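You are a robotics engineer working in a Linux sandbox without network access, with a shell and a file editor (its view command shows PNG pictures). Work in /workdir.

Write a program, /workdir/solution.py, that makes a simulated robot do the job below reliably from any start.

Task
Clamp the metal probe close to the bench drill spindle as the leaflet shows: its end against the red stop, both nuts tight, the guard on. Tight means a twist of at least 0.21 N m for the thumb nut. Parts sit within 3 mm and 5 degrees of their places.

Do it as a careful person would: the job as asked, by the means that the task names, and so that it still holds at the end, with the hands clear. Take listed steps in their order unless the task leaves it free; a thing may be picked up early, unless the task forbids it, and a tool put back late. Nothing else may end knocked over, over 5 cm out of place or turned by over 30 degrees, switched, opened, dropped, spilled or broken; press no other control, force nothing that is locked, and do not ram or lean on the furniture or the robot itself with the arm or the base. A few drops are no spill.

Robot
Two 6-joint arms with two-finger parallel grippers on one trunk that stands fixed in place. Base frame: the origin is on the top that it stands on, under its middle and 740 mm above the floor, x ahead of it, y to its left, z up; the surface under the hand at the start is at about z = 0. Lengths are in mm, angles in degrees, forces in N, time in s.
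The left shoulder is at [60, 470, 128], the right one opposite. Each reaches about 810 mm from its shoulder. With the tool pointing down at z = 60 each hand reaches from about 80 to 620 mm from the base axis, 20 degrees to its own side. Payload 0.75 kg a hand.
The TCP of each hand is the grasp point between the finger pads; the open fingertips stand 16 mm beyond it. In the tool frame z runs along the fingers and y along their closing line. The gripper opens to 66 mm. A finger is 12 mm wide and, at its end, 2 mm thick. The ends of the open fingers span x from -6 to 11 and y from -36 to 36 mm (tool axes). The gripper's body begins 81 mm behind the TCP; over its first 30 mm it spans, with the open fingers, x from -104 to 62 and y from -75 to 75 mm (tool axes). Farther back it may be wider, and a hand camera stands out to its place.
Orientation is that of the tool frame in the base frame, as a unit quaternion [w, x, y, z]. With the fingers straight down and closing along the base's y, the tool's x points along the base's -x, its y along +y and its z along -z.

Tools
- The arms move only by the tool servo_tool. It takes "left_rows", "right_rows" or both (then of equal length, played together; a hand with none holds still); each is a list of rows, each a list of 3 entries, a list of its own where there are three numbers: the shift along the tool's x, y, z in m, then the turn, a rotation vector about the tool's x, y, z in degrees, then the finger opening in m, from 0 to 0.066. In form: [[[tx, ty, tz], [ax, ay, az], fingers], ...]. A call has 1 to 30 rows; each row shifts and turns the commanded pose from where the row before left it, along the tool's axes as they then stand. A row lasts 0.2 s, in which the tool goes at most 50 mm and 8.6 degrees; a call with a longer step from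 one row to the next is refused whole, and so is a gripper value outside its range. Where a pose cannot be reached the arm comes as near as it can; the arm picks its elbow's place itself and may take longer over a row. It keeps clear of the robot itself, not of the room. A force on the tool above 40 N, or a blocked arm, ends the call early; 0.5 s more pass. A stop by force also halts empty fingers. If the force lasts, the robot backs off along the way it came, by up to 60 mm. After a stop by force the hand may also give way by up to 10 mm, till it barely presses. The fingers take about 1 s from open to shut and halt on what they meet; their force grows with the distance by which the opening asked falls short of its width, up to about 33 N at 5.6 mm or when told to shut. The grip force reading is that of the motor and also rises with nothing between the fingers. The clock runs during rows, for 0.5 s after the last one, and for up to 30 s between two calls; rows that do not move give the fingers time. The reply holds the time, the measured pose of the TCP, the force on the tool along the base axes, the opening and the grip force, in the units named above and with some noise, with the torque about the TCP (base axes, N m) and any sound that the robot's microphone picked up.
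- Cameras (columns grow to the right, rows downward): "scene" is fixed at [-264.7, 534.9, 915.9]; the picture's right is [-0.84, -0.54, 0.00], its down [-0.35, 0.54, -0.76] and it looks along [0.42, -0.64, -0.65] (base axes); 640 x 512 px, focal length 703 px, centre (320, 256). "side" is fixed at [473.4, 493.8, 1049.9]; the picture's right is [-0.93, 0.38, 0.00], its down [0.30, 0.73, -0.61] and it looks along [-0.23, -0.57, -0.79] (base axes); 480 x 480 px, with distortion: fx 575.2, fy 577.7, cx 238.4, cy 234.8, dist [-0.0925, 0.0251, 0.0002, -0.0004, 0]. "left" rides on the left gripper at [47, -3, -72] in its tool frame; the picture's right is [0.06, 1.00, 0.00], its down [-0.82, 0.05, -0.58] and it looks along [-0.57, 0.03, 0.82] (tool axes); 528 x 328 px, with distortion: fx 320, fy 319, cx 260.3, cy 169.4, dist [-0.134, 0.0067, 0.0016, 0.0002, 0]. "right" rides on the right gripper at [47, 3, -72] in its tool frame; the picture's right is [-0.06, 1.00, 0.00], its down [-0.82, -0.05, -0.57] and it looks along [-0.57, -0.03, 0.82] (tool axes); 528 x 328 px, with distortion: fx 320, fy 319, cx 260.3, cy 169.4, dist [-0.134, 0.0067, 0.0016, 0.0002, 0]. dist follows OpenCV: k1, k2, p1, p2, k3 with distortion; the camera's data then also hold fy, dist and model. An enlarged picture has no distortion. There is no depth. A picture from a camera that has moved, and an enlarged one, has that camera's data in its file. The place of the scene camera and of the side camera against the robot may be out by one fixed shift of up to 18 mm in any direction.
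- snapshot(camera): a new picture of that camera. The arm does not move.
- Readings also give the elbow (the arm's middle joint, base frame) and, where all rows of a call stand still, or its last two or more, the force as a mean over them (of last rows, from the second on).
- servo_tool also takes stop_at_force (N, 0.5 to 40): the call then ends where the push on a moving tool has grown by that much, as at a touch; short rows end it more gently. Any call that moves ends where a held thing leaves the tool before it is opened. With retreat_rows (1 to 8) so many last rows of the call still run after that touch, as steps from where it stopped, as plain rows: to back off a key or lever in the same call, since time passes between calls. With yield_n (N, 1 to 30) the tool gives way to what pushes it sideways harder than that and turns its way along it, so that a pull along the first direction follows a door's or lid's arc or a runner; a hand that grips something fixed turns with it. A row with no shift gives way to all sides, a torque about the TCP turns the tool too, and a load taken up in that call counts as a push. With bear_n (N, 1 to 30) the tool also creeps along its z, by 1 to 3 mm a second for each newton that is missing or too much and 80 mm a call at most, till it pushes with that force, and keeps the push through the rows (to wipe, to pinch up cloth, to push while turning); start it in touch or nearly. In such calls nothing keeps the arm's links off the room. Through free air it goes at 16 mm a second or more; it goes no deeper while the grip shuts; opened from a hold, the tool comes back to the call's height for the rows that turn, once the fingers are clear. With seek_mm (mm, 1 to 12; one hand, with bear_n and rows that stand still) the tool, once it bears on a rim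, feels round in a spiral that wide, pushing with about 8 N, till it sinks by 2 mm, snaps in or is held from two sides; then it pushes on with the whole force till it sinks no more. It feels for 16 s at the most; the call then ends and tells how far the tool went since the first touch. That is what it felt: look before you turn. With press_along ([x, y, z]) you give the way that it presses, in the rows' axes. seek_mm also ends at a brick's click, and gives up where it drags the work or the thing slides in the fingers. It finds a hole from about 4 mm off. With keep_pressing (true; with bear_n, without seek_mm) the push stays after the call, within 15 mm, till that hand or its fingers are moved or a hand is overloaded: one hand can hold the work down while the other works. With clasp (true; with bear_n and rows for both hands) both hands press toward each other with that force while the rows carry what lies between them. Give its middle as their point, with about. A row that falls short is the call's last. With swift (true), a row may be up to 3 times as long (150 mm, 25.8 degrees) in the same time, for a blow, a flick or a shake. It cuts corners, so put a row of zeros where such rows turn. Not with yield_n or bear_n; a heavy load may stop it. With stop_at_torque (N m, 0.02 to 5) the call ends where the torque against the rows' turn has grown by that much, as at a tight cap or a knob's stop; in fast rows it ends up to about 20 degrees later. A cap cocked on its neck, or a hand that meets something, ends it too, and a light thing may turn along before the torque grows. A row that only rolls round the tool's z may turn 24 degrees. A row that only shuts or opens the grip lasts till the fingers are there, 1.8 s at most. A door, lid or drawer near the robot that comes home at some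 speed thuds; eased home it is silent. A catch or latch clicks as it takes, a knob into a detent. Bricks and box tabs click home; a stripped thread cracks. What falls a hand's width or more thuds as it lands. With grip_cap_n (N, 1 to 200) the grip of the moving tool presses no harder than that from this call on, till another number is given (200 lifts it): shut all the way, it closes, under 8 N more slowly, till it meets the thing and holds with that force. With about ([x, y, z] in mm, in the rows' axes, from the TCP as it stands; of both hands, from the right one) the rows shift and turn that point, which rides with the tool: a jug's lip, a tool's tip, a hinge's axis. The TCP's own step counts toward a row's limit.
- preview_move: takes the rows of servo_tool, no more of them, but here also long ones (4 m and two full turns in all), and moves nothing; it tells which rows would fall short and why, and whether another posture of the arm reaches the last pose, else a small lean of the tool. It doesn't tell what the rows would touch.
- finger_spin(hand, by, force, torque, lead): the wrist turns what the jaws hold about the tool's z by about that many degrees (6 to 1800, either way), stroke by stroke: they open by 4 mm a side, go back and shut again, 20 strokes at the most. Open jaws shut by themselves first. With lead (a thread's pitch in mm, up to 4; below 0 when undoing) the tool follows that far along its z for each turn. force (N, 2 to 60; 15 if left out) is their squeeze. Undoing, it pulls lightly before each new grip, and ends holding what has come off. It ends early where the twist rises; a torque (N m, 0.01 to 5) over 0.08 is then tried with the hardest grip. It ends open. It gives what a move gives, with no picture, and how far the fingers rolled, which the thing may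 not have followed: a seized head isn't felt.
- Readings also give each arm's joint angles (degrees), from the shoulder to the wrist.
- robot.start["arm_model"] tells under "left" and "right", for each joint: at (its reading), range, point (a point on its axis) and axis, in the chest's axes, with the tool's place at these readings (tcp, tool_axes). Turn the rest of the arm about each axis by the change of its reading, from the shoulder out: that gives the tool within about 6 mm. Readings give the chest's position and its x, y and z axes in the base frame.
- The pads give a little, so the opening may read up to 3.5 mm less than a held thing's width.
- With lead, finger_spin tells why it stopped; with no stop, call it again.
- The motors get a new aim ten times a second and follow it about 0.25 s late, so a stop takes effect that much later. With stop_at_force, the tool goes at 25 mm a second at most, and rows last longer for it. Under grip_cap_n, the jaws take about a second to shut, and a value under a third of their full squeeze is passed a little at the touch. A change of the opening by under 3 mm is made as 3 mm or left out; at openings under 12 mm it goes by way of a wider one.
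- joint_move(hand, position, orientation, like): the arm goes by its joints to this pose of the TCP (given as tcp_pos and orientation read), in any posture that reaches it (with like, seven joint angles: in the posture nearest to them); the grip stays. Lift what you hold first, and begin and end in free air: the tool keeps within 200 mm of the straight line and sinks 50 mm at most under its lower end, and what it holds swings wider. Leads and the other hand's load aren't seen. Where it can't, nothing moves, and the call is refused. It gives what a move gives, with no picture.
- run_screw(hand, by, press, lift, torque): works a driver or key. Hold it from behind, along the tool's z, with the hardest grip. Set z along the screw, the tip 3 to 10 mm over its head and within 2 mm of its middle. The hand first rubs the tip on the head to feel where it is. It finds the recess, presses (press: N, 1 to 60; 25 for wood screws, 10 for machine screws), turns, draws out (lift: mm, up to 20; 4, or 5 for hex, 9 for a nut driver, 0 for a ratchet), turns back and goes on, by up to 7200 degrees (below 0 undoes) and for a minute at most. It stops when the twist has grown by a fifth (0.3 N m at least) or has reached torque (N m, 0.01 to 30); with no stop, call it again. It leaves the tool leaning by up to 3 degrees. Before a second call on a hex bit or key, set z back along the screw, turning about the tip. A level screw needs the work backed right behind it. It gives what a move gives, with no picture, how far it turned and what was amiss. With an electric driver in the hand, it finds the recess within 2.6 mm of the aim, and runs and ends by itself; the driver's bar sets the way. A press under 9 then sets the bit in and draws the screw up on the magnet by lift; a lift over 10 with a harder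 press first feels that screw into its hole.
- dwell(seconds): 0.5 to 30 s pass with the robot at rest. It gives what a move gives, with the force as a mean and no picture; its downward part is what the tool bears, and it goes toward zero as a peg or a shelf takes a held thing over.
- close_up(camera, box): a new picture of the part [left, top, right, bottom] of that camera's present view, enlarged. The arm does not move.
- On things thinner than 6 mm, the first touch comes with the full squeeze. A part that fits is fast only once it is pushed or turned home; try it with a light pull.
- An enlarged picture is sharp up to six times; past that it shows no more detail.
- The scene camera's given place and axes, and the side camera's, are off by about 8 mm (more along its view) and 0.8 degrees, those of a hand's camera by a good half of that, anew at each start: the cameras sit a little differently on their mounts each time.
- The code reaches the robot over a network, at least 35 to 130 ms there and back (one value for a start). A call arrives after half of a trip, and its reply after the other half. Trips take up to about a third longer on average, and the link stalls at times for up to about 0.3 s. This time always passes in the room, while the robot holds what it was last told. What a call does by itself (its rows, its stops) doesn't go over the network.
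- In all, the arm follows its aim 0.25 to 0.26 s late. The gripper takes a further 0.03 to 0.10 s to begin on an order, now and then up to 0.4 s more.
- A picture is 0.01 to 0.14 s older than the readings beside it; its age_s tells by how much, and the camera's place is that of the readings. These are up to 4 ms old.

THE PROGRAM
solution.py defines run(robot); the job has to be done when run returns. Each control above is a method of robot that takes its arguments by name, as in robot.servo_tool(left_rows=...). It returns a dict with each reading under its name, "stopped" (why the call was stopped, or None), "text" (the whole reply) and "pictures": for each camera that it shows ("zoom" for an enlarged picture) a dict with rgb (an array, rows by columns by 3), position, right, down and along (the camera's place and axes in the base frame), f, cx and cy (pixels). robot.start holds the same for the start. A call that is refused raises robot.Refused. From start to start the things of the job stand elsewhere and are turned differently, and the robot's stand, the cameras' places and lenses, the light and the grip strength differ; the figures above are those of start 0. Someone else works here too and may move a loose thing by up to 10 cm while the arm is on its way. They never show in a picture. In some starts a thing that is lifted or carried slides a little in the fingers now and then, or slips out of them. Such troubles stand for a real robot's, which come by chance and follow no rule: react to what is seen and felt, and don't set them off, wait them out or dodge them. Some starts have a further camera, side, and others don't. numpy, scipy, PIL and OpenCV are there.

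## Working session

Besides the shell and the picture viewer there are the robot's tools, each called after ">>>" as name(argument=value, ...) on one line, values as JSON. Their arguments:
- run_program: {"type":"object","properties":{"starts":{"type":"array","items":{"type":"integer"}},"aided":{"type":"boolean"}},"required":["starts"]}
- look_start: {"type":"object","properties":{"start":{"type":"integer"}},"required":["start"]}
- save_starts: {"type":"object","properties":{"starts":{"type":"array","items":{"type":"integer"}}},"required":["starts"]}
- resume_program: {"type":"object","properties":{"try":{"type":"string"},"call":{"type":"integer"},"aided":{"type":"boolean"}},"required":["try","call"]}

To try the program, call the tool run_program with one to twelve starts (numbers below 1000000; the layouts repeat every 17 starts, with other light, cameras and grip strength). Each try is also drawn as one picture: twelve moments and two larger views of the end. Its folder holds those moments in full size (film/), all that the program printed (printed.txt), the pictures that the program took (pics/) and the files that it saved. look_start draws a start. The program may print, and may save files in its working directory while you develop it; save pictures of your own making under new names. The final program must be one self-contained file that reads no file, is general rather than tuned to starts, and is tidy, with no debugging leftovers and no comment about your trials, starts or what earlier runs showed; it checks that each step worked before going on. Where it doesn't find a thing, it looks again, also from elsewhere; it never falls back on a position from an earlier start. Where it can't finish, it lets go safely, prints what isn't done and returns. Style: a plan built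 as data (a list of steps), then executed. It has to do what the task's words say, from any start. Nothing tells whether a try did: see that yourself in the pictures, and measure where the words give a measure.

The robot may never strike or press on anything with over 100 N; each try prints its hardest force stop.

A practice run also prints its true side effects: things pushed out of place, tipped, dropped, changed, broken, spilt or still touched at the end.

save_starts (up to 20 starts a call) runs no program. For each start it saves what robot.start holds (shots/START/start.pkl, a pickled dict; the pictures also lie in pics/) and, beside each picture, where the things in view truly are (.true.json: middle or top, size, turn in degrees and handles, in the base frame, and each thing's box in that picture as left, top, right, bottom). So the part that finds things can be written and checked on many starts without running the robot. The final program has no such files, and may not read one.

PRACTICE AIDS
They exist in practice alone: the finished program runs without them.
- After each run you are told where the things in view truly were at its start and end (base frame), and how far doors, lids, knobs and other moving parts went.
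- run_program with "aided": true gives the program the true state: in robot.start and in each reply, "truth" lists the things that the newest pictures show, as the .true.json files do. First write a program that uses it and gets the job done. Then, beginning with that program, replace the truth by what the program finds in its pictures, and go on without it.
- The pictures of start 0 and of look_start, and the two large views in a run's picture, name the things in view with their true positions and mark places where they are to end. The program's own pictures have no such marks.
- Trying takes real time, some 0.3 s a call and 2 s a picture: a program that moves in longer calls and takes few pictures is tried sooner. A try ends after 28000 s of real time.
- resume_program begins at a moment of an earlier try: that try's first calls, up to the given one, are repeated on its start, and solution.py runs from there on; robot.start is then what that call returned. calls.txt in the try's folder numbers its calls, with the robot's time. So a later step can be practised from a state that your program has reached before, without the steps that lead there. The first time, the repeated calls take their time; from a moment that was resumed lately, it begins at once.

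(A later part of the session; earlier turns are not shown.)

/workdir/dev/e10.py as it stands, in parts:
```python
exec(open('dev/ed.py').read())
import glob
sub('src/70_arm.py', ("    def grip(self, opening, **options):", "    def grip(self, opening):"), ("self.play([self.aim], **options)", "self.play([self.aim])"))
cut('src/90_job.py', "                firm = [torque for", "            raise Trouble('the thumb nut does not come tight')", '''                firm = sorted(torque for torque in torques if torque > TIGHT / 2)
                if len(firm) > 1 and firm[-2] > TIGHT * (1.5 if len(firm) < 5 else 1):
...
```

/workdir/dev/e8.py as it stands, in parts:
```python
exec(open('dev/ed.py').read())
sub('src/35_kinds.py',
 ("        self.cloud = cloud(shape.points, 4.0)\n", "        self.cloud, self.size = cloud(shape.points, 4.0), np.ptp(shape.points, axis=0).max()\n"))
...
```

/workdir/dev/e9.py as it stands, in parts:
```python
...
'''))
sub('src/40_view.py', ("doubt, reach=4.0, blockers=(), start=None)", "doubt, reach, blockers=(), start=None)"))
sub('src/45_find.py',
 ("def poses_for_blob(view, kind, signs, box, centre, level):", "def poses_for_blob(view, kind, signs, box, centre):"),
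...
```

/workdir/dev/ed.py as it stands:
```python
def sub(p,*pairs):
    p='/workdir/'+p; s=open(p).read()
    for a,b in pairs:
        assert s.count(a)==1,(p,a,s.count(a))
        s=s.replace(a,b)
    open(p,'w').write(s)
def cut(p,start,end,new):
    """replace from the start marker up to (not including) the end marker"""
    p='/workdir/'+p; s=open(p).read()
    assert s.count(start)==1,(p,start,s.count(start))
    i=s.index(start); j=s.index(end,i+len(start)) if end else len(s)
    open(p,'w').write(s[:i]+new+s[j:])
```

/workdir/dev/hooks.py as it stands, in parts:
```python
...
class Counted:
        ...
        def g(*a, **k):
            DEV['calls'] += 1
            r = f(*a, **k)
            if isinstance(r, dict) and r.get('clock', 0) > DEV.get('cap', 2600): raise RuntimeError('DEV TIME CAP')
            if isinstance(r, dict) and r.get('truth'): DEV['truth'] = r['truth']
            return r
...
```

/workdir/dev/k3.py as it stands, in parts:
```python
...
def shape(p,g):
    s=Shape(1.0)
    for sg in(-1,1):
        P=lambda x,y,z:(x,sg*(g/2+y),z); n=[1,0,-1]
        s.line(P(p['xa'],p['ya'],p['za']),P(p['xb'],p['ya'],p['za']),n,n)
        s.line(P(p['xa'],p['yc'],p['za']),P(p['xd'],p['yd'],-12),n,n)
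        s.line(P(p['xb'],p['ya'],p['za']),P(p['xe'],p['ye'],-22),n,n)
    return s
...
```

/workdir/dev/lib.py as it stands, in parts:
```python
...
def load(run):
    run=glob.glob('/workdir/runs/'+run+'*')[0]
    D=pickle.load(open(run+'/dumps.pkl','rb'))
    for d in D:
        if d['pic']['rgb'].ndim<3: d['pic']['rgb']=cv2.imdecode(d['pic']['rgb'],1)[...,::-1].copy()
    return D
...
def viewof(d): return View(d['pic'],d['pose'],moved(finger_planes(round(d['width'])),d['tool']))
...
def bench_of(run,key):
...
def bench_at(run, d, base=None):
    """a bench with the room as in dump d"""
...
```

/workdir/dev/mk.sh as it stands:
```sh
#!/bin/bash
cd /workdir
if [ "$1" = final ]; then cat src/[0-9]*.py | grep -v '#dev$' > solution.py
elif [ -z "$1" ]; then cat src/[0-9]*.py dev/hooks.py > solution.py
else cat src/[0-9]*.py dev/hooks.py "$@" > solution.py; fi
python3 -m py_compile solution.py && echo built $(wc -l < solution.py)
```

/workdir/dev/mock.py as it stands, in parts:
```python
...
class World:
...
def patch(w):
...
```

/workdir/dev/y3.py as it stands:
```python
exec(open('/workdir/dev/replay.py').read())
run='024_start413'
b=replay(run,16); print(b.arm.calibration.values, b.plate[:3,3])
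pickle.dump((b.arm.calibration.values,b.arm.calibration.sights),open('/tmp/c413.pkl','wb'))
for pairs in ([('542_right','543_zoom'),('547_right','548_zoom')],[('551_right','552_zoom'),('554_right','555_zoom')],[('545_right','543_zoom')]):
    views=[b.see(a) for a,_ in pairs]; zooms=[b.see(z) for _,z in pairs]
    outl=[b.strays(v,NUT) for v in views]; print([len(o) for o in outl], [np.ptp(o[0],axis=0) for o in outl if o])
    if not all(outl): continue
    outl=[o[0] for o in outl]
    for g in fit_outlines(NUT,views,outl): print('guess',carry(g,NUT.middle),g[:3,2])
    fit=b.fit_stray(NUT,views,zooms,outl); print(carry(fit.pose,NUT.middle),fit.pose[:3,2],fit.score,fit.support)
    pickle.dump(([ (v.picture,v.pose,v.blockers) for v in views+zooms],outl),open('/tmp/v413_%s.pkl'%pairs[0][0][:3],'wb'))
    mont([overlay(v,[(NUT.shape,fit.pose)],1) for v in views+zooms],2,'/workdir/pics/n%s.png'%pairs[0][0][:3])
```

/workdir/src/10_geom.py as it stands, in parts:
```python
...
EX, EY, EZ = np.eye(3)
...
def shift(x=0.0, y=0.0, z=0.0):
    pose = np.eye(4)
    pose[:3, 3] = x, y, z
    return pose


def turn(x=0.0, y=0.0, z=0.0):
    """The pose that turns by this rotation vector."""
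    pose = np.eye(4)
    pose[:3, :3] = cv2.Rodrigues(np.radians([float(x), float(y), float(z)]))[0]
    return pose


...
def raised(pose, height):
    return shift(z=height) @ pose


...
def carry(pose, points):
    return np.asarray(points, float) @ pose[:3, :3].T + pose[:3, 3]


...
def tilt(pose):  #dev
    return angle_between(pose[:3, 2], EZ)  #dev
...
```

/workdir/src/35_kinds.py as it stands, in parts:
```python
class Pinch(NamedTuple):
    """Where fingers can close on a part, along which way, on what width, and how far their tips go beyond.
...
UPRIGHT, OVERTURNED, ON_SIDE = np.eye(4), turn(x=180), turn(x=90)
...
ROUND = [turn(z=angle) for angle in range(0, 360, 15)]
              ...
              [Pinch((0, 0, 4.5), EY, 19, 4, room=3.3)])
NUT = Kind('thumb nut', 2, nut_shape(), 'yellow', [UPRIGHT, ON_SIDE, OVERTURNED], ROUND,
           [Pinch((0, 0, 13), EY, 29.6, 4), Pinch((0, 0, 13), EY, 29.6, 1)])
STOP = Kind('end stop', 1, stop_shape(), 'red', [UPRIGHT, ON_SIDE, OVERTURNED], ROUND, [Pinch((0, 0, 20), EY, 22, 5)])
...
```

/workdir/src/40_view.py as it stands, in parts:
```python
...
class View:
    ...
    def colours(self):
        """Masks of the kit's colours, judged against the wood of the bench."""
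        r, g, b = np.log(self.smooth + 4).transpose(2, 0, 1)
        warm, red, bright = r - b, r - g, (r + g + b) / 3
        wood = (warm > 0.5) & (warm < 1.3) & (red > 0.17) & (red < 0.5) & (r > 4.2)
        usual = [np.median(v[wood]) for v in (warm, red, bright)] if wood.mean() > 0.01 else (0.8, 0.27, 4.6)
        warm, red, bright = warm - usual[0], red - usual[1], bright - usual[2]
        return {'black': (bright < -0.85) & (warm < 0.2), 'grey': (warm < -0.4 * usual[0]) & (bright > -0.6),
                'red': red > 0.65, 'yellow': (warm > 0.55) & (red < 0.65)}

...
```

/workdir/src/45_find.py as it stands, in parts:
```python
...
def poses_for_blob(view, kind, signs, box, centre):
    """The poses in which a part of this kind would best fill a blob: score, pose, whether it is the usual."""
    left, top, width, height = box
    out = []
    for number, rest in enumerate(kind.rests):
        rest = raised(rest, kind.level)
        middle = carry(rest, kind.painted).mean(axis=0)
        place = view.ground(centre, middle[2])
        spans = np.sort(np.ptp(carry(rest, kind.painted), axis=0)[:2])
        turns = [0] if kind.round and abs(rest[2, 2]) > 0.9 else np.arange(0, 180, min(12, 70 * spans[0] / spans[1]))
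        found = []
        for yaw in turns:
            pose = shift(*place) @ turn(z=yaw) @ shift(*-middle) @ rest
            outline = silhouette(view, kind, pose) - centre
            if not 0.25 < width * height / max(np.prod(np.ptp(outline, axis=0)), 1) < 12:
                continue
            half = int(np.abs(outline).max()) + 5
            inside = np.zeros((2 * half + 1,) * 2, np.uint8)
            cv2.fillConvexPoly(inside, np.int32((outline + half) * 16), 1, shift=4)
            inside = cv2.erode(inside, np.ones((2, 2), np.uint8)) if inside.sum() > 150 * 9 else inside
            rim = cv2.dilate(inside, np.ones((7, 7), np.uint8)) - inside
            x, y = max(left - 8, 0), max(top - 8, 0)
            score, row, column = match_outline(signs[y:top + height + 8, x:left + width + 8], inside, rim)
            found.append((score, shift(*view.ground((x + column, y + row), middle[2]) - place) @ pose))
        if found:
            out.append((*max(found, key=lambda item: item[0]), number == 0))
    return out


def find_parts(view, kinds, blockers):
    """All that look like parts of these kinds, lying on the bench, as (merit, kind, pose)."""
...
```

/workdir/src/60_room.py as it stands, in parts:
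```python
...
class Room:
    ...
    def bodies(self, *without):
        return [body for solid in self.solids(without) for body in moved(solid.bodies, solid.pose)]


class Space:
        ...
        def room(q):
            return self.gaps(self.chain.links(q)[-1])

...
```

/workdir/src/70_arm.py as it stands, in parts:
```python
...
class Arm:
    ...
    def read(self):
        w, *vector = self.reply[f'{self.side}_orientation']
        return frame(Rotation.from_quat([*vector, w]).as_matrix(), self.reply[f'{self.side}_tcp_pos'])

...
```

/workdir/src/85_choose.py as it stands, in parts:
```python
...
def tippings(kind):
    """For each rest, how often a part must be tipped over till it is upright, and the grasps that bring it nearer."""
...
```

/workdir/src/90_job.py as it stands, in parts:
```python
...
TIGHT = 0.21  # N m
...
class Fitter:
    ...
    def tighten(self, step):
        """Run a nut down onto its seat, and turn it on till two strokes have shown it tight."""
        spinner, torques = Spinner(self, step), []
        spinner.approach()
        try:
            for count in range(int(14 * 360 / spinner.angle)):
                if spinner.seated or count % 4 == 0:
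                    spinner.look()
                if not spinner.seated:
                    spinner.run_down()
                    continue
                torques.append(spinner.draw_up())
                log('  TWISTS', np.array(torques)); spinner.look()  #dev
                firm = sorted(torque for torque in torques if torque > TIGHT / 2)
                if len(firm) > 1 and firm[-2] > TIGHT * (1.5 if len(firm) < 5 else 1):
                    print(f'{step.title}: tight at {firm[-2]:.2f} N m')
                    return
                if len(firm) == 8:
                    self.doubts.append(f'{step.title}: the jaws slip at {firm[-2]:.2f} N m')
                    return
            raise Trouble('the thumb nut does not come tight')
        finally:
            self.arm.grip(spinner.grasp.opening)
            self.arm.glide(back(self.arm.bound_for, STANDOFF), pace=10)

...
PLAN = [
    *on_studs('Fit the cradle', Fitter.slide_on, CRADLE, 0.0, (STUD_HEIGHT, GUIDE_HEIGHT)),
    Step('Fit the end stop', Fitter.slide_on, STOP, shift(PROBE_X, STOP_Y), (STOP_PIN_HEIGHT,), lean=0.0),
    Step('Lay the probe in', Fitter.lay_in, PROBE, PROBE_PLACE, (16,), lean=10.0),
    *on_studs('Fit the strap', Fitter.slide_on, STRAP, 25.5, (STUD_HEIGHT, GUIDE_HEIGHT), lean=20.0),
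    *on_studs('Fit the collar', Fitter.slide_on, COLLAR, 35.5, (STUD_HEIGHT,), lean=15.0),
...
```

```bash
cd /workdir; cat dev/mock.py; cat dev/x15.py; cat runs/024_start413/printed.txt
```

```text
"""logic test of solution.py with ideal sight and crude physics: mock.py LAYOUT [seed] [troubles]"""
import sys, json, glob, pickle, time, os, importlib.util
import numpy as np
spec = importlib.util.spec_from_file_location('S', os.environ.get('SOL', '/workdir/solution.py')); S = importlib.util.module_from_spec(spec); spec.loader.exec_module(S)
globals().update({k: v for k, v in vars(S).items() if not k.startswith('__')})
NAMES = {'probe cradle': CRADLE, 'strap clamp': STRAP, 'clamp collar': COLLAR, 'thumb nut': NUT, 'end stop': STOP, 'spark guard': GUARD, 'short metal probe': PROBE}
INFO = np.diag([100, 100, 30, 300, 300, 300.])
class World:
    class Refused(Exception): pass
    def __init__(w, s, seed=0, troubles=''):
        w.rng = np.random.default_rng(seed); w.troubles = troubles
        T = {}
        for f in glob.glob('/workdir/shots/%d/pics/*.true.json' % s):
            for t in json.load(open(f))['things']: T[(t['name'], tuple(t['centre']))] = t
        w.start = pickle.load(open('/workdir/shots/%d/start.pkl' % s, 'rb'))
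        w.plate = shift(330, -212, 16); w.parts = []; w.fixed = {}
        x, y, a = json.load(open('/workdir/dev/leaflets.json'))[str(s)]; w.leaflet = shift(x - 3, y) @ turn(z=a)
        for t in T.values():
            k = NAMES.get(t['name'])
            if not k: continue
            p = shift(*t['centre'][:2], k.level) @ turn(z=t['yaw'] + 90) @ k.rests[0]
            if k is not PROBE: p = p @ shift(*-k.middle * [1, 1, 0])
            w.parts.append(Part(k, p, 1.0))
            if k is PROBE: w.fixed['rest'] = Solid.of(PROBE_REST, p, 5)
        w.fixed['plate'] = Solid.of([cylinder(*b) for b in DRILL + PINS] + [corners((*-PLATE_HALF, -PLATE_HEIGHT), (*PLATE_HALF, 0))], w.plate, 6)
        w.fixed['leaflet'] = Solid.of(LEAFLET, w.leaflet, 14)
        w.chain = Chain(w.start['arm_model']['right'], np.array(w.start['chest position']))
        q = w.start['right_orientation']; w.aim = frame(Rotation.from_quat([*q[1:], q[0]]).as_matrix(), w.start['right_tcp_pos'])
        w.q = w.chain.joints(w.aim); w.width = 66.; w.clock = 0.; w.held = None; w.calls = 0; w.pics = 0
        w.mount = inv(w.aim) @ camera_pose(w.start['pictures']['right']); w.cpu = time.process_time(); w.worst = 99; w.tight = {}
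    @property
    def tool(w): return w.chain.links(w.q)[-1]
    def reply(w, stopped=None, pictures=None):
        now = time.process_time(); w.clock += 0.1; w.calls += 1; w.start['right_ft_force'] = [0, 0, 0]
        r = dict(w.start); t = w.tool; q = Rotation.from_matrix(t[:3, :3]).as_quat()
        r.update(clock=round(w.clock, 1), stopped=stopped, text='chest position' + ' ' * 200, right_tcp_pos=t[:3, 3].tolist(), right_orientation=[q[3], *q[:3]],
                 right_gripper_width=w.width, right_finger_force=30. if w.held else 0., pictures=pictures or {}, right_wrist_torque=[0, 0, getattr(w, 'torque', 0)])
        return r
    def stud(w, part):
        p = (inv(w.plate) @ part.pose)[:3, 3]
        return next((y for y in STUD_YS if part.kind is NUT and np.hypot(p[0] - STUD_X, p[1] - y) < 2.5 and p[2] < STUD_HEIGHT), None)
    def fingers(w, want):
        if w.held and want > w.width + 1:
            part, w.held = w.held[0], None
            if w.stud(part) is None:
                local = inv(w.plate) @ part.pose
                goals = [w.plate @ st.goal @ sym for st in PLAN if st.kind is part.kind for sym in part.kind.symmetries]
                near = min(goals, key=lambda g: np.abs(g - part.pose).sum())
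                if np.linalg.norm((near - part.pose)[:2, 3]) < 7 and (near - part.pose)[2, 3] > -30: part.pose = near
                else: w.land(part)
        if not w.held and want < w.width:
            for part in w.parts:
                local = carry(inv(w.tool) @ part.pose, part.kind.cloud)
                inside = local[(np.abs(local[:, 0] - 3) < 12) & (local[:, 2] < 18.5) & (local[:, 2] > -20) & (np.abs(local[:, 1]) < w.width / 2 + 1)]
                if len(inside) > 3 and want < 60.5:
                    pinches = part.kind.pinches
                    if not part.kind.round:
                        pin = max(pinches, key=lambda p: abs(part.pose[:3, :3] @ p.closing @ w.tool[:3, 1]))
                        c = part.pose[:3, :3] @ pin.closing; c = c * np.sign(c @ w.tool[:3, 1])
                        at = carry(part.pose, pin.point); part.pose = shift(*at) @ align(c, w.tool[:3, 1]) @ shift(*-at) @ part.pose
                    else: pin = pinches[0]
                    if want > pin.width: continue
                    if w.stud(part) is None: part.pose = shift(*-carry(inv(w.tool) @ part.pose, pin.point)[1] * w.tool[:3, 1]) @ part.pose
                    w.held, w.width = (part, inv(w.tool) @ part.pose), pin.width - 0.8
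                    break
        if not w.held: w.width = want
    def land(w, part, tumble=False):
        if tumble: part.pose = turned(part.pose, part.kind.middle, w.rng.normal(0, 100, 3)); part.pose = min(part.kind.alike(part.pose), key=lambda p: -max(r[2, :3] @ p[2, :3] for r in part.kind.rests))
        if tumble and part.kind is COLLAR and part.pose[2, 2] < -0.5: part.pose = part.kind.flipped(part.pose)[1]
        best = max(part.kind.rests, key=lambda r: r[2, :3] @ part.pose[2, :3])
        at = part.middle; part.pose = shift(*at) @ align(part.pose[:3, :3] @ best[2, :3], EZ) @ shift(*-at) @ part.pose
        on = (np.abs(carry(inv(w.plate), at)[:2]) < PLATE_HALF).all()
        for _ in range(200):
            part.pose = shift(z=16 * on - carry(part.pose, part.kind.shape.points)[:, 2].min()) @ part.pose
            others = np.vstack([carry(o.pose, o.points) for o in [*w.parts, *w.fixed.values()] if o is not part])
            others = others[others[:, 2] > 16 * on + 0.5]
            if not tumble or cKDTree(others[:, :2]).query(carry(part.pose, part.points)[:, :2])[0].min() > 8: break
            part.pose = shift(*w.rng.normal(0, 8, 2)) @ part.pose; on = (np.abs(carry(inv(w.plate), part.middle)[:2]) < PLATE_HALF).all()
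        part.pose = shift(z=16 * on - carry(part.pose, part.kind.shape.points)[:, 2].min()) @ part.pose
    def servo_tool(w, right_rows, swift=False, stop_at_torque=None, **options):
        assert 1 <= len(right_rows) <= 30
        k = 3 if swift else 1; stopped = None; w.torque = 0
        for t, r, f in right_rows:
            assert np.linalg.norm(t) <= 0.05 * k and np.linalg.norm(r) <= 8.6 * k and 0 <= f <= 0.066, (t, r, f)
            w.aim = w.aim @ twist(np.r_[np.array(t) * 1000, r]); w.clock += 0.2
            q = w.chain.joints(w.aim)
            if q is None or w.chain.slack(w.aim) < -1: print('MOCK: limit', q)
            if q is None: continue
            if not np.any(t) and not np.any(r): w.clock += min(abs(f * 1000 - w.width) / 66, 0 if w.held and f * 1000 < w.width else 1)
            before = w.tool
            w.q = np.clip(w.q, q - Arm.FRICTION, q + Arm.FRICTION); w.fingers(f * 1000)
            if w.held:
                part = w.held[0]; y = w.stud(part)
                if y is None: part.pose = w.tool @ w.held[1]
                else:
                    h = (inv(w.plate) @ part.pose)[2, 3] if y in w.tight else max((inv(w.plate) @ w.tool @ w.held[1])[2, 3], 52.)
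                    h += 1.25 * heading(w.tool @ inv(before)) / 360; 
                    if h <= 52: w.tight[y] = h < 44.5
                    part.pose = w.plate @ shift(STUD_X, y, max(h, 44.5))
                    w.q = w.chain.joints(shift(z=(part.pose - w.tool @ w.held[1])[2, 3]) @ w.tool)
                    if h < 44.5:
                        w.torque = 0.5
                        if stop_at_torque: stopped = 'torque'; w.aim = w.tool; break
                if 's' in w.troubles and y is None and w.rng.random() < (0.005 if 't' in w.troubles else 0.002) and w.tool[2, 3] > 50:
                    print('MOCK: drop', part.kind.name, part.middle); w.held = None; w.width = f * 1000; w.land(part, 't' in w.troubles); print('MOCK: lands', part.middle.round(), part.pose[2, :3].round(1)); stopped = 'left the tool'; w.aim = w.tool; break
            elif 'm' in w.troubles and w.rng.random() < 0.002:
                part = w.parts[w.rng.integers(len(w.parts))]
                if part.middle[2] < 30 and not (np.abs(carry(inv(w.plate), part.middle)[:2]) < PLATE_HALF).all() and part.kind is not PROBE:
                    pose = shift(*w.rng.uniform(-70, 70, 2)) @ spun(part.pose, part.kind.middle, w.rng.uniform(-30, 30))
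                    others = np.vstack([carry(o.pose, o.points) for o in [*w.parts, *w.fixed.values()] if o is not part])
                    if cKDTree(others).query(carry(pose, part.points))[0].min() > 10 and np.hypot(pose[0, 3] - 60, pose[1, 3] + 470) > 150:
                        print('MOCK: move', part.kind.name, part.middle, carry(pose, part.kind.middle)); part.pose = pose
            pts = np.vstack([carry(o.pose, o.points) for o in [*w.parts, *w.fixed.values()] if not (isinstance(o, Part) and np.linalg.norm(o.middle - carry(w.tool, TIP)) < 45)])
            pts = pts[np.linalg.norm(pts - carry(w.tool, (0, 0, -80)), axis=1) < 200]
            g = min(gap(BODY_PLANES, w.tool, pts), gap(finger_planes(round(w.width)), w.tool, pts) + 2)
            if g < 1.5: print('MOCK: near', round(g, 1), carry(w.tool, TIP).round())
            w.worst = min(w.worst, g)
        w.clock += 0.5
        return w.reply(stopped)
    def picture(w):
        p = dict(w.start['pictures']['right']); c = w.tool @ w.mount; w.pics += 1
        p.update(position=c[:3, 3], right=c[:3, 0], down=c[:3, 1], along=c[:3, 2]); return p
    def snapshot(w, camera): return w.reply(pictures={camera: w.picture()})
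    def close_up(w, camera, box): return w.reply(pictures={'zoom': w.picture()})
    def dwell(w, seconds): w.clock += seconds; return w.reply()
    def finger_spin(w, **k): return w.reply()
    def preview_move(w, **k): return dict(w.reply(), text='every row is in reach')
def patch(w):
    def fit_shape(shape, views, guess, doubt, reach=4., blockers=(), start=None):
        if shape is PLATE: return Fit(w.plate, .8, 500, INFO)
        kind = next((k for k in KINDS if k.shape is shape), None)
        if kind is None: return Fit(np.eye(4), .8, 500, INFO)
        poses = [p.pose @ sym for p in w.parts if p.kind is kind for sym in kind.symmetries]
        pose = min(poses, key=lambda p: np.abs(carry(p, kind.cloud[::10]) - carry(guess, kind.cloud[::10])).mean())
        if kind.round: pose = pose @ turn(z=heading(inv(pose) @ guess))
        if np.linalg.norm(carry(pose, kind.middle) - carry(guess, kind.middle)) > 3 * reach + 4 or not views[0].shows(carry(pose, kind.cloud)).any(): return Fit(guess, .1, 10, INFO)
        return Fit(pose, .8, 300, INFO)
    def find_parts(view, kinds, blockers, level=0.):
        return [(1.2, p.kind, p.pose) for p in w.parts if p.kind in kinds and not (w.held and w.held[0] is p) and view.shows(carry(p.pose, p.kind.painted) + EZ, blockers).mean() > 0.7
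                and abs(carry(p.pose, p.kind.shape.points)[:, 2].min() - max(level, p.kind.level)) < (30 if p.kind is PROBE else 3)]
    S.probe_slide = lambda *a: 0.0
    def strays(self, view, kind):
        known = [p.middle for p in self.room.parts if p.kind is kind]
        return [view.project(carry(p.pose, kind.painted)) for p in w.parts if p.kind is kind and view.shows(p.middle[None])[0] and all(np.linalg.norm(p.middle - m) > 12 for m in known)]
    def fit_outlines(kind, views, outlines):
        return [min((p.pose for p in w.parts if p.kind is kind), key=lambda p: np.linalg.norm(views[0].project(carry(p, kind.middle)) - outlines[0].mean(0)))]
    S.Bench.strays, S.fit_outlines = strays, fit_outlines
    S.fit_shape, S.find_parts = fit_shape, find_parts
    S.find_plate = lambda view: Fit(w.plate, .8 * view.shows(w.plate[None, :3, 3])[0], 500, INFO)
    S.find_leaflet = lambda *a: w.leaflet
    S.dump = lambda *a: None; S.save_dumps = lambda: None
if __name__ == '__main__':
    os.chdir('/tmp'); w = World(int(sys.argv[1]), *([int(sys.argv[2])] + sys.argv[3:] if sys.argv[2:] else [])); patch(w)
    S.run(w)
    done = [min(np.linalg.norm(p.pose[:3, 3] - (w.plate @ st.goal)[:3, 3]) for p in w.parts if p.kind is st.kind) < 1 for st in PLAN]
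    print('RESULT', sys.argv[1:], ''.join('+' if d else '-' for d in done), 'clock', round(w.clock), 'calls', w.calls, 'pics', w.pics, 'cpu', round(time.process_time()), 'worst gap', round(w.worst, 1))
# practice only: open the fingers in mid-carry to rehearse the recovery
DROP = {'left': None, 'plan': [], 'rng': None, 'arm': None}
_play = Arm.play
def play(self, aims, **options):
    if self.held is None or DROP['left'] is None or self.slipped:
        return _play(self, aims, **options)
    if len(aims) <= DROP['left']:
        DROP['left'] -= len(aims)
        return _play(self, aims, **options)
    n, DROP['left'] = max(DROP['left'], 1), None
    rows = self.rows(aims[:n + 2], 1)[-30:] if False else self.rows(aims[:n + 2], 1)
    for row in rows[-3:]: row[2] = min(self.width + 9, 66) / 1000
    for first in range(0, len(rows), 30):
        self.reply = self.robot.servo_tool(right_rows=rows[first:first + 30])
    self.aim = aims[:n + 2][-1]; self.goal = self.readings; self.adrift = False
    self.held_width = np.inf
    log('DROPPED', self.held.kind.name, carry(self.pose @ self.in_hand, self.held.kind.middle))
    raise Trouble(f'the {self.held.kind.name} slipped out of the fingers')
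Arm.play = play
_close_on = Fitter.close_on
def close_on(self, part, grasp, tool):
    tool = _close_on(self, part, grasp, tool)
    DROP['left'] = None
    if DROP['plan']:
        DROP['left'] = DROP['plan'].pop()
    return tool
Fitter.close_on = close_on
_lower = Fitter.lower
def lower(self, *a):
    DROP['left'] = None
    return _lower(self, *a)
Fitter.lower = lower
_release = Fitter.release
def release(self):
    DROP['left'] = None
    return _release(self)
Fitter.release = release
_find_again = Bench.find_again
def find_again(self, part):
    _find_again(self, part)
    names = {CRADLE: 'probe cradle', STRAP: 'strap clamp', COLLAR: 'clamp collar', NUT: 'thumb nut', STOP: 'end stop', GUARD: 'spark guard', PROBE: 'short metal probe'}
    log('AGAIN', part.kind.name, [(p.middle.round().tolist(), p.pose[2, :3].round(2).tolist()) for p in self.loose(part.kind)],
        'TRUE', [(x['centre'], x.get('tilt')) for x in DEV.get('truth') or [] if isinstance(x, dict) and x.get('name') == names[part.kind]])
Bench.find_again = find_again
def _run(robot):
    rng = np.random.default_rng(int(abs(robot.start['right_tcp_pos'][0]) * 10 + robot.start['pictures']['right']['rgb'][::9, ::9].sum()))
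    bench = Bench(robot)
    fitter = Fitter(bench)
    bench.survey()
    steps = [n for n, step in enumerate(PLAN) if step.action is not Fitter.tighten]
    chosen = set(rng.choice([0, 1, 2, 2, 3, 3, 4, 5, 6, 7, 8, 9, 13, 13], 6, replace=False).tolist())
    log('drops at', chosen)
    for n in steps:
        step = PLAN[n]
        save_state(bench, n)
        log('=====', step.title)
        DROP['plan'] = [int(rng.integers(6, 45))] if n in chosen else []
        try:
            fitter.do(step)
        except (Trouble, StopIteration) as t:
            log('FAILED', step.title, t)
            try: fitter.stand_back()
            except Trouble as t: log('no stand back', t)
    save_state(bench, 99)
    fitter.stand_back()
    log('doubts', fitter.probe_gap)
Fitter.TRIES = 6
Put on the thumb nut by the end stop: the thumb nut slipped out of the fingers
Put on the thumb nut by the end stop: the thumb nut is not where it was
Giving up: the thumb nut is not where it was
Not done: Put on the thumb nut by the end stop; See that the probe is at the stop; Tighten the thumb nut by the drill; Tighten the thumb nut by the end stop; Fit the guard
```

```bash
cd /workdir; python3 - <<'E'
exec(open('dev/ed.py').read())
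sub('src/40_view.py',
("""        return {'black': (bright < -0.85) & (warm < 0.2), 'grey': (warm < -0.4 * usual[0]) & (bright > -0.6),
                'red': red > 0.65, 'yellow': (warm > 0.55) & (red < 0.65)}""",
"""        gleaming = (warm - 3 * red > 0.42) & (warm > -0.15) & (bright > -0.1)
        return {'black': (bright < -0.85) & (warm < 0.2), 'grey': (warm < -0.4 * usual[0]) & (bright > -0.6),
                'red': red > 0.65, 'yellow': (warm > 0.55) & (red < 0.65) | gleaming}"""))
sub('src/35_kinds.py',
("[UPRIGHT, ON_SIDE, OVERTURNED], ROUND,\n           [Pinch((0, 0, 13), EY, 29.6, 4)",
 "[UPRIGHT, ON_SIDE, OVERTURNED, turn(x=49)], ROUND,\n           [Pinch((0, 0, 13), EY, 29.6, 4)"))
sub('src/90_job.py',
("""                if len(firm) > 1 and firm[-2] > TIGHT * (1.5 if len(firm) < 5 else 1):""",
 """                if len(firm) > 1 and firm[-2] > TIGHT * (1.5 if len(firm) < 8 else 1):"""))
E
dev/mk.sh; cat dev/lib.py; time python3 dev/y3.py
```

```text
built 2547
from scipy.optimize import least_squares
import glob,os,sys,pickle,json
_here='/workdir/dev'
for _f in sorted(glob.glob(_here+'/../src/[0-9]*.py')): exec(compile(open(_f).read(),_f,'exec'))
from PIL import Image
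np.set_printoptions(precision=2, suppress=True, linewidth=200)
def campose(p): return frame(np.array([p['right'],p['down'],p['along']]).T,p['position'])
def toolpose(r,h='right'):
    q=r[h+'_orientation']; return frame(Rotation.from_quat([*q[1:],q[0]]).as_matrix(),r[h+'_tcp_pos'])
def overlay(view,items,k=2,rot=True,blockers=(),gain=1.0):
    im=cv2.resize(np.clip(255*(view.rgb/255)**(1/gain),0,255).astype(np.uint8),None,fx=k,fy=k,interpolation=cv2.INTER_CUBIC)
    for shape,pose in items:
        e=Edges(view,shape,pose,1.0,blockers)
        if not len(e.points): continue
        m,t=e.match(pose,0.3)
        for p,tt,w in zip(e.pixels,t,e.weight):
            c=(0,255,0) if tt>0.3*w else (255,0,255)
            cv2.circle(im,tuple(int(round(x*16)) for x in ((p+.5)*k-.5)),12,c,-1,cv2.LINE_AA,4)
    return im[::-1,::-1] if rot else im
def mont(ims,nc,out='/workdir/pics/m.png'):
    ims=list(ims); h=max(i.shape[0] for i in ims); w=max(i.shape[1] for i in ims)
    M=np.zeros((h*((len(ims)+nc-1)//nc),w*nc,3),np.uint8)
    for k,i in enumerate(ims): M[k//nc*h:k//nc*h+i.shape[0],k%nc*w:k%nc*w+i.shape[1]]=i
    Image.fromarray(M).save(out)
def load(run):
    run=glob.glob('/workdir/runs/'+run+'*')[0]
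    D=pickle.load(open(run+'/dumps.pkl','rb'))
    for d in D:
        if d['pic']['rgb'].ndim<3: d['pic']['rgb']=cv2.imdecode(d['pic']['rgb'],1)[...,::-1].copy()
    return D
KIND={k.name:k for k in KINDS}
def viewof(d): return View(d['pic'],d['pose'],moved(finger_planes(round(d['width'])),d['tool']))
class FakeRobot:
    def __init__(s,start): s.start=start; start['pictures']['right'].setdefault('rgb', np.full((8, 8, 3), 150 * np.exp([0.05, 0.01, -0.06])))
def bench_of(run,key):
    s=pickle.load(open(glob.glob('/workdir/runs/'+run+'*')[0]+'/states.pkl','rb'))[key]
    b=Bench(FakeRobot(s['start'])); arm,room=b.arm,b.room
    for k,v in s['arm'].items(): setattr(arm,k,v)
    arm.reply=s['reply']; arm.calibration.values,arm.calibration.sights,room.floor=s['values'],s['sights'],s['floor']
    room.fixed={k:Solid(*v) for k,v in s['fixed'].items()}
    if 'drill' not in room.fixed:
        pp=room.fixed['plate'].pose; room.fixed.update(plate=Solid.of(SLAB,pp,6),drill=Solid.of(ON_SLAB,pp,6))
    for k,pose,merit,mounted,held in s['parts']:
        p=Part(KINDS[k],pose,merit); p.mounted=mounted; room.parts.append(p)
    return b
def log(*a): print(*a)
def dump(*a): pass
SOLIDS = {'plate': lambda p: Solid.of([cylinder(*b) for b in DRILL + PINS] + [corners((*-PLATE_HALF, -PLATE_HEIGHT), (*PLATE_HALF, 0))], p, 6)}
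def bench_at(run, d, base=None):
    """a bench with the room as in dump d"""
    b = base or bench_of(run, 0)
    for k, p in d['fixed'].items(): b.room.fixed[k].pose = p
    b.room.fixed['drill'].pose = b.plate
    b.room.parts = []
    for n, p, m, h in d['parts']:
        q = Part(KIND[n], p, 1.0); q.mounted = m; b.room.parts.append(q)
    return b
fingers [-3.55  4.5   0.75 -0.07  0.09 -0.54] 0.88
fingers [-0.74 -0.02  1.55 -0.07  0.1  -0.08] 0.87
  plate [-2.07 -0.2  -0.44  0.03 -0.28  0.01] 0.74 354
  plate [-0.03  0.25 -0.51 -0.49  0.05 -0.32] 0.69 386
  plate [-0.82 -0.02  0.03  0.01  0.09 -0.02] 0.75 368
  plate [ 0.24  0.34 -0.2  -0.22 -0.18 -0.04] 0.68 372
  plate [ 0.4   0.63 -0.06  0.13 -0.06  0.1 ] 0.76 384
  plate [ 0.19  0.09 -0.5   0.08  0.15  0.02] 0.76 325
  plate [ 0.04  0.07 -0.11  0.1   0.04  0.  ] 0.82 348
  plate [-0.    0.09 -0.57  0.    0.23 -0.08] 0.75 309
  plate [-0.22  1.01 -0.4   0.37 -0.21  0.07] 0.74 375
  plate [ 0.26 -0.35  0.84 -0.06 -0.18  0.01] 0.81 237
  plate [-0.54 -0.16 -0.24 -0.04  0.05 -0.06] 0.72 237
  plate [-0.21  0.31 -0.09  0.05 -0.1   0.03] 0.8 180
  plate [-0.53 -0.16  0.28  0.1  -0.06  0.05] 0.7 392
  plate [-0.23 -0.1   0.64  0.18  0.12  0.09] 0.82 229
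  plate [ 0.43  0.18 -0.07  0.39 -0.31  0.09] 0.82 91
[   0.     -0.34   -0.03    2.79   -0.67   -0.62    0.      0.      0.01    0.25    0.04   -0.03   -4.77   -1.9    -4.11   -0.08    0.16    0.37  325.83 -206.62    0.9 ] [ 325.83 -206.62   16.  ]
[1, 1] [array([48., 52.], dtype=float32), array([47., 54.], dtype=float32)]
guess [ 330.   -441.12   16.41] [ 0.67  0.35 -0.65]
guess [ 330.39 -441.16   17.11] [ 0.46  0.31 -0.83]
guess [ 330.99 -439.25   17.21] [ 0.26 -0.19 -0.95]
guess [ 329.99 -440.35    9.5 ] [0. 0. 1.]
guess [ 334.18 -442.07   14.3 ] [-0.81  0.59  0.  ]
guess [ 334.52 -441.81    9.5 ] [ 0. -0. -1.]
guess [ 334.33 -439.01   12.11] [-0.69 -0.31  0.66]
[ 334.02 -439.15   13.39] [-0.7  -0.31  0.65] 0.6503228341328817 607.5766365503937
[1, 1] [array([47., 50.], dtype=float32), array([48., 50.], dtype=float32)]
guess [ 331.1  -438.17   15.56] [ 0.53 -0.54 -0.66]
guess [ 333.48 -439.34   10.41] [-0.25 -0.23  0.94]
guess [ 331.21 -438.58   17.13] [ 0.36 -0.4  -0.84]
guess [ 333.12 -441.43    9.5 ] [0. 0. 1.]
guess [ 329.69 -439.08   14.3 ] [ 0.95 -0.31  0.  ]
guess [ 330.25 -440.62   25.5 ] [ 0. -0. -1.]
guess [ 334.99 -440.54   12.11] [-0.72  0.23  0.66]
[ 333.99 -439.2    13.35] [-0.69 -0.31  0.65] 0.6482079997422873 599.2055962603844
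[1] [array([51., 52.], dtype=float32)]
guess [ 331.27 -439.05    9.5 ] [0. 0. 1.]
guess [ 331.17 -442.89   14.3 ] [0.41 0.91 0.  ]
guess [ 335.8  -437.58    9.5 ] [ 0. -0. -1.]
guess [ 332.   -437.47   12.11] [ 0.16 -0.74  0.66]
[ 333.63 -439.83   11.37] [-0.49 -0.17  0.85] 0.3733100084712018 177.07419264138005
real	0m17.733s
user	0m17.671s
sys	0m0.274s
```

```bash
cd /workdir; cat > dev/z1.py <<'E'
exec(open('/workdir/dev/lib.py').read())
import collections
runs=sys.argv[1:]
tot=collections.Counter()
for run in runs:
    D=load(run); b=bench_of(run,0)
    n=0
    for i,d in enumerate(D):
        if d['pic']['rgb'].shape[:2]!=(328,528) or 'dist' not in d['pic'] or not np.any(d['pic']['dist']) or 'leaflet' not in d['fixed']: continue
        if any(m for _,_,m,_ in d['parts']) and n>14: break
        n+=1
        b=bench_at(run,d,b); v=viewof(d)
        found=find_parts(v,[NUT],b.room.bodies(*b.room.parts,b.room.fixed.get('rest')))
        nuts=[carry(p,NUT.middle) for k,p,m,h in D[min(i+12,len(D)-1)]['parts'] if k=='thumb nut']
        for merit,k,pose in found:
            if merit>0.7:
                near=min([np.linalg.norm(carry(pose,NUT.middle)-q) for q in nuts],default=99)
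                key=(round(tilt(pose)/10)*10, near<15)
                tot[key]+=1
                if key!=(0,True): print(run,i,round(merit,2),carry(pose,NUT.middle),round(tilt(pose)),round(near))
print(tot)
E
(OMP_NUM_THREADS=1 python3 dev/z1.py 023_start400 023_start401 023_start402 023_start403 023_start404 023_start405 > /tmp/a.txt 2>&1 &) ; OMP_NUM_THREADS=1 timeout 560 python3 dev/z1.py 023_start406 023_start407 023_start408 023_start409 023_start410 023_start411; sleep 5; cat /tmp/a.txt
```

```text
023_start407 5 1.25 [ 366.4  -459.99    9.5 ] 0 63
023_start407 14 0.75 [320.27 -18.1   12.11] 49 384
023_start407 16 0.78 [302.6   11.66  12.11] 49 415
023_start407 19 0.8 [319.52 -16.49  12.11] 49 386
023_start409 19 0.78 [389.84  22.66  12.11] 49 429
023_start410 5 0.88 [ 364.14 -480.46    9.5 ] 0 87
023_start410 6 0.85 [ 354.93 -473.36    9.5 ] 0 79
Counter({(0, np.True_): 71, (50, np.False_): 4, (0, np.False_): 3})
023_start400 6 0.8 [ 311.23 -495.05    9.5 ] 0 156
023_start402 14 0.72 [343.42   7.58  12.11] 49 366
023_start402 18 0.77 [342.52   9.76  12.11] 49 369
023_start403 5 1.05 [ 327.53 -489.29    9.5 ] 0 17
023_start405 20 0.72 [356.75  28.46  12.11] 49 417
Counter({(0, np.True_): 56, (50, np.False_): 3, (0, np.False_): 2})
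```

```bash
cd /workdir; sed -e "s/^runs=sys.argv\[1:\]/runs=sys.argv[1:]; NUT.rests=NUT.rests[:3]/" dev/z1.py > /tmp/z1b.py; (OMP_NUM_THREADS=1 python3 /tmp/z1b.py 023_start400 023_start401 023_start402 023_start403 023_start404 023_start405 > /tmp/a.txt 2>&1 &) ; OMP_NUM_THREADS=1 timeout 560 python3 /tmp/z1b.py 023_start406 023_start407 023_start408 023_start409 023_start410 023_start411; sleep 5; cat /tmp/a.txt; grep -h -A14 -i "true\|truly" runs/023_start407/*.txt | head -30; ls runs/023_start407
```

```text
023_start407 5 1.25 [ 366.4  -459.99    9.5 ] 0 63
023_start410 5 0.88 [ 364.14 -480.46    9.5 ] 0 87
023_start410 6 0.85 [ 354.93 -473.36    9.5 ] 0 79
Counter({(0, np.True_): 71, (0, np.False_): 3})
023_start400 6 0.8 [ 311.23 -495.05    9.5 ] 0 156
023_start403 5 1.05 [ 327.53 -489.29    9.5 ] 0 17
Counter({(0, np.True_): 57, (0, np.False_): 2})
calls.txt
dumps.pkl
film
film.png
pics
printed.txt
solution.py
states.pkl
```

```bash
cd /workdir; python3 - <<'E'
exec(open('dev/ed.py').read())
sub('src/45_find.py',
("""    for number, rest in enumerate(kind.rests):
        rest = raised(rest, kind.level)
        middle = carry(rest, kind.painted).mean(axis=0)""",
"""    for number, rest in enumerate(kind.rests):
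        if np.abs(rest[2, :3]).max() < 0.95:
            continue  # too much else looks like a part that leans
        rest = raised(rest, kind.level)
        middle = carry(rest, kind.painted).mean(axis=0)"""))
E
dev/mk.sh
cat > dev/z2.py <<'E'
# mock with a nut that leans: z2.py LAYOUT seed
import sys, os
src=open('/workdir/dev/mock.py').read().split("if __name__ == '__main__':")[0]
exec(src)
os.chdir('/tmp'); w=World(int(sys.argv[1]),int(sys.argv[2])); patch(w)
for p in w.parts:
    if p.kind is NUT:
        m=p.middle; p.pose=shift(*m[:2])@turn(z=w.rng.uniform(0,360))@NUT.rests[3]@shift(*-NUT.middle*[1,1,0]); print('nut',p.middle,p.pose[:3,2])
S.run(w)
done = [min(np.linalg.norm(p.pose[:3, 3] - (w.plate @ st.goal)[:3, 3]) for p in w.parts if p.kind is st.kind) < 1 for st in PLAN]
print('RESULT', sys.argv[1:], ''.join('+' if d else '-' for d in done), 'clock', round(w.clock), 'calls', w.calls, 'pics', w.pics, 'cpu', round(time.process_time()), 'worst gap', round(w.worst, 1))
E
python3 - <<'E'
exec(open('/workdir/dev/lib.py').read())
t=tippings(NUT)
for n,(c,ways) in t.items(): print(n,c,[(g.cost,g.lean) for g in ways])
E
(OMP_NUM_THREADS=1 timeout 560 python3 dev/z2.py 3 1 > /tmp/z3.txt 2>&1 &); OMP_NUM_THREADS=1 timeout 560 python3 dev/z2.py 5 2 > /tmp/z5.txt 2>&1; sleep 10; for s in 3 5; do grep -E '^nut|MOCK|[a-z]: the|: there|: no |: a pose|Error|Giving|cannot|RESULT|detour|direct|=====' /tmp/z$s.txt | cut -c1-170 | tail -32; done
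```

```text
built 2549
0 0 []
1 1 [(0.0, -60), (0.0, -55), (0.0, -50), (0.0, -45), (0.0, 40), (0.0, 45), (0.0, 50), (0.0, 55), (6.0, -60), (6.0, -55), (6.0, -50), (6.0, -45), (6.0, -40), (6.0, 40), (6.0, 45), (6.0, 50), (6.0, 55)]
3 1 [(0.0, -60), (0.0, -55), (0.0, -50), (0.0, -45), (0.0, -40), (0.0, -35), (0.0, -30), (0.0, -25), (0.0, -20), (0.0, -15), (0.0, -10), (0.0, -5), (0.0, 0), (0.0, 5), (0.0, 10), (0.0, 15), (0.0, 20), (0.0, 25), (0.0, 30), (0.0, 35), (0.0, 40), (0.0, 45), (0.0, 50), (0.0, 55), (6.0, -60), (6.0, -55), (6.0, -50), (6.0, -45), (6.0, -40), (6.0, -35), (6.0, -30), (6.0, -25), (6.0, -20), (6.0, -15), (6.0, -10), (6.0, -5), (6.0, 0), (6.0, 5), (6.0, 10), (6.0, 15), (6.0, 20), (6.0, 25), (6.0, 30), (6.0, 35), (6.0, 40), (6.0, 45), (6.0, 50), (6.0, 55)]
2 2 [(6.0, -150), (6.0, -145), (6.0, -140), (6.0, -135), (6.0, 130), (6.0, 135), (6.0, 140), (6.0, 145), (6.0, 150)]
===== state 3 call 121 clock 171.8 real 31 cpu 31
===== Lay the probe in
direct [ 196.   -185.     26.19] 10 0.0
===== state 4 call 149 clock 211.8 real 45 cpu 44
===== Fit the strap by the drill
direct [ 285.13 -493.96    5.04] 20 6.0
===== state 5 call 175 clock 242.5 real 49 cpu 48
===== Fit the strap by the end stop
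direct [ 173.12 -365.94    5.04] 20 0.0
===== state 6 call 203 clock 272.0 real 53 cpu 52
===== Fit the collar by the drill
direct [ 179.  -288.     4.5] 15 0.0
===== state 7 call 228 clock 301.4 real 63 cpu 61
===== Fit the collar by the end stop
direct [ 298.  -398.     4.5] 15 0.0
===== state 8 call 254 clock 333.2 real 69 cpu 68
===== Put on the thumb nut by the drill
direct [ 352.8  -469.83   12.11] 35 0.0
===== state 9 call 278 clock 362.2 real 75 cpu 73
===== Put on the thumb nut by the end stop
direct [ 413.47 -380.85   12.11] 35 0.0
===== state 10 call 303 clock 393.6 real 82 cpu 80
===== See that the probe is at the stop
===== state 11 call 308 clock 405.4 real 84 cpu 82
===== Tighten the thumb nut by the drill
===== state 12 call 478 clock 649.0 real 91 cpu 89
===== Tighten the thumb nut by the end stop
===== state 13 call 617 clock 868.5 real 99 cpu 97
===== Fit the guard
direct [411.   4.  29.] 45 0.0
===== state 99 call 643 clock 902.2 real 105 cpu 103
RESULT ['3', '1'] ++++++++--++++ clock 912 calls 646 pics 193 cpu 105 worst gap 1.6
===== Lay the probe in
direct [ 188.   -204.     26.19] 10 0.0
===== state 4 call 145 clock 198.4 real 31 cpu 31
===== Fit the strap by the drill
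detour [ 193.12 -445.05    5.04] (40, 0.0, 0, 0.0) 40 [ 400.   -482.37    1.04    1.49    1.49  -89.99]
direct [ 400.   -480.      5.12] 30 0.0
===== state 5 call 223 clock 259.5 real 45 cpu 45
===== Fit the strap by the end stop
direct [ 145.13 -370.98    5.04] -35 0.0
===== state 6 call 257 clock 289.1 real 49 cpu 49
===== Fit the collar by the drill
direct [ 254.  -393.     4.5] 15 0.0
===== state 7 call 283 clock 323.8 real 57 cpu 57
===== Fit the collar by the end stop
direct [ 262.  -491.     4.5] 15 0.0
===== state 8 call 310 clock 356.5 real 64 cpu 64
===== Put on the thumb nut by the drill
direct [ 349.84 -437.85   12.11] 35 0.0
===== state 9 call 334 clock 384.7 real 70 cpu 70
===== Put on the thumb nut by the end stop
direct [ 414.15 -405.48   12.11] 45 0.0
===== state 10 call 359 clock 417.1 real 75 cpu 75
===== See that the probe is at the stop
===== state 11 call 364 clock 429.5 real 78 cpu 77
===== Tighten the thumb nut by the drill
===== state 12 call 534 clock 673.1 real 85 cpu 85
===== Tighten the thumb nut by the end stop
===== state 13 call 673 clock 892.6 real 92 cpu 91
===== Fit the guard
direct [415.   8.  29.] 45 0.0
===== state 99 call 699 clock 926.8 real 98 cpu 97
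RESULT ['5', '2'] ++++++++--++++ clock 938 calls 702 pics 199 cpu 100 worst gap 1.5
```

```bash
cd /workdir; dev/mk.sh; cat dev/hooks.py | head -120; cat dev/ev.sh
```

```text
built 2549
import pickle, time, copy
np.set_printoptions(precision=2, suppress=True, linewidth=220)
DEV = {'dumps': [], 'last': '', 'states': {}, 'calls': 0, 'state': None, 'until': 99, 't0': time.time()}
def log(*a):
    DEV['last'] = ' '.join(str(x) for x in a)[:60]
    print(*a)
class Counted:
    def __init__(self, robot):
        self._r = robot
        self.start = DEV['state']['start'] if DEV['state'] else robot.start
        self.Refused = robot.Refused
        self.start['pictures']['right'].setdefault('rgb', np.full((8, 8, 3), 150 * np.exp([0.05, 0.01, -0.06])))
    def __getattr__(self, name):
        f = getattr(self._r, name)
        def g(*a, **k):
            DEV['calls'] += 1
            r = f(*a, **k)
            if isinstance(r, dict) and r.get('clock', 0) > DEV.get('cap', 2600): raise RuntimeError('DEV TIME CAP')
            if isinstance(r, dict) and r.get('truth'): DEV['truth'] = r['truth']
            return r
        return g
def dump(view, tool, arm):
    room = arm.room
    pic = {k: v for k, v in view.picture.items()}
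    pic['rgb'] = cv2.imencode('.jpg', np.asarray(pic['rgb'], np.uint8)[..., ::-1], [cv2.IMWRITE_JPEG_QUALITY, 97, cv2.IMWRITE_JPEG_SAMPLING_FACTOR, cv2.IMWRITE_JPEG_SAMPLING_FACTOR_444])[1]
    DEV['dumps'].append(dict(pic=pic, pose=view.pose, tool=tool, width=arm.width, tag=DEV['last'], clock=arm.reply['clock'],
        plate=arm.calibration.plate, held=arm.held and arm.held.kind.name, in_hand=arm.in_hand, mount=arm.calibration.mount,
        fixed={k: v.pose for k, v in room.fixed.items()},
        parts=[(p.kind.name, p.pose, p.mounted, p is arm.held) for p in room.parts]))
    print('      #%d' % (len(DEV['dumps']) - 1), end=' ')
def truth(arm, name):
    t = DEV.get('truth') or []
    return [{k: v for k, v in x.items() if k not in ('name', 'size', 'box', 'foot_top_z')} for x in t if isinstance(x, dict) and x.get('name') == name and x['centre'][2] > 30] or str(t)[:300]
def wanted_steps(robot):
    return range(11)
def light(reply):
    out = {k: v for k, v in reply.items() if k != 'pictures'}
    out['pictures'] = {c: {k: v for k, v in p.items() if k != 'rgb'} for c, p in (reply.get('pictures') or {}).items()}
    return out
def save_state(bench, key):
    arm, room = bench.arm, bench.room
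    DEV['states'][key] = copy.deepcopy(dict(calls=DEV['calls'], start=light(bench.arm.robot.start), key=key,
        arm={k: getattr(arm, k) for k in ('aim', 'opening', 'goal', 'sag', 'drag', 'in_hand', 'home', 'gains')}, reply=light(arm.reply),
        values=arm.calibration.values, sights=arm.calibration.sights, floor=room.floor,
        fixed={k: (v.points.astype(np.float32), v.bodies, v.pose) for k, v in room.fixed.items()},
        parts=[(KINDS.index(p.kind), p.pose, p.merit, p.mounted, p is arm.held) for p in room.parts]))
    print('\n===== state', key, 'call', DEV['calls'], 'clock', arm.reply['clock'], 'real', round(time.time() - DEV['t0']), 'cpu', round(time.process_time()))
def load_state(bench):
    s = DEV['state']
    if not s:
        return None
    arm, room = bench.arm, bench.room
    for k, v in s['arm'].items(): setattr(arm, k, v)
    arm.reply = s['reply']; DEV['calls'] = s['calls']
    arm.calibration.values, arm.calibration.sights, room.floor = s['values'], s['sights'], s['floor']
    room.fixed = {k: Solid(*v) for k, v in s['fixed'].items()}
    for k, pose, merit, mounted, held in s['parts']:
        p = Part(KINDS[k], pose, merit); p.mounted = mounted; room.parts.append(p)
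        if held: arm.held = p
    return s['key']
def save_dumps():
    pickle.dump(DEV['dumps'], open('dumps.pkl', 'wb'))
    pickle.dump(DEV['states'], open('states.pkl', 'wb'))
    print('\n' + ' ' * 3000)
_run = run
def run(robot):
    try:
        _run(Counted(robot))
    except Exception:
        import traceback; print(traceback.format_exc())
    finally:
        save_dumps()
#!/bin/bash
# ev.sh RUN : events of a run
grep -E '^[A-Z][a-z]+ .*: |Giving|cannot|DROP|AGAIN|FAILED|Trace|Error|drops at|^detour|examined|FLIPPED|doubts|STOP.*force|Not done|is clamped' /workdir/runs/$1*/printed.txt | sed 's/ *#[0-9]\+ *//g; s/the commanded pose.*//' | cut -c1-${W:-190} | uniq -c | sed 's/^ *1 //'
```

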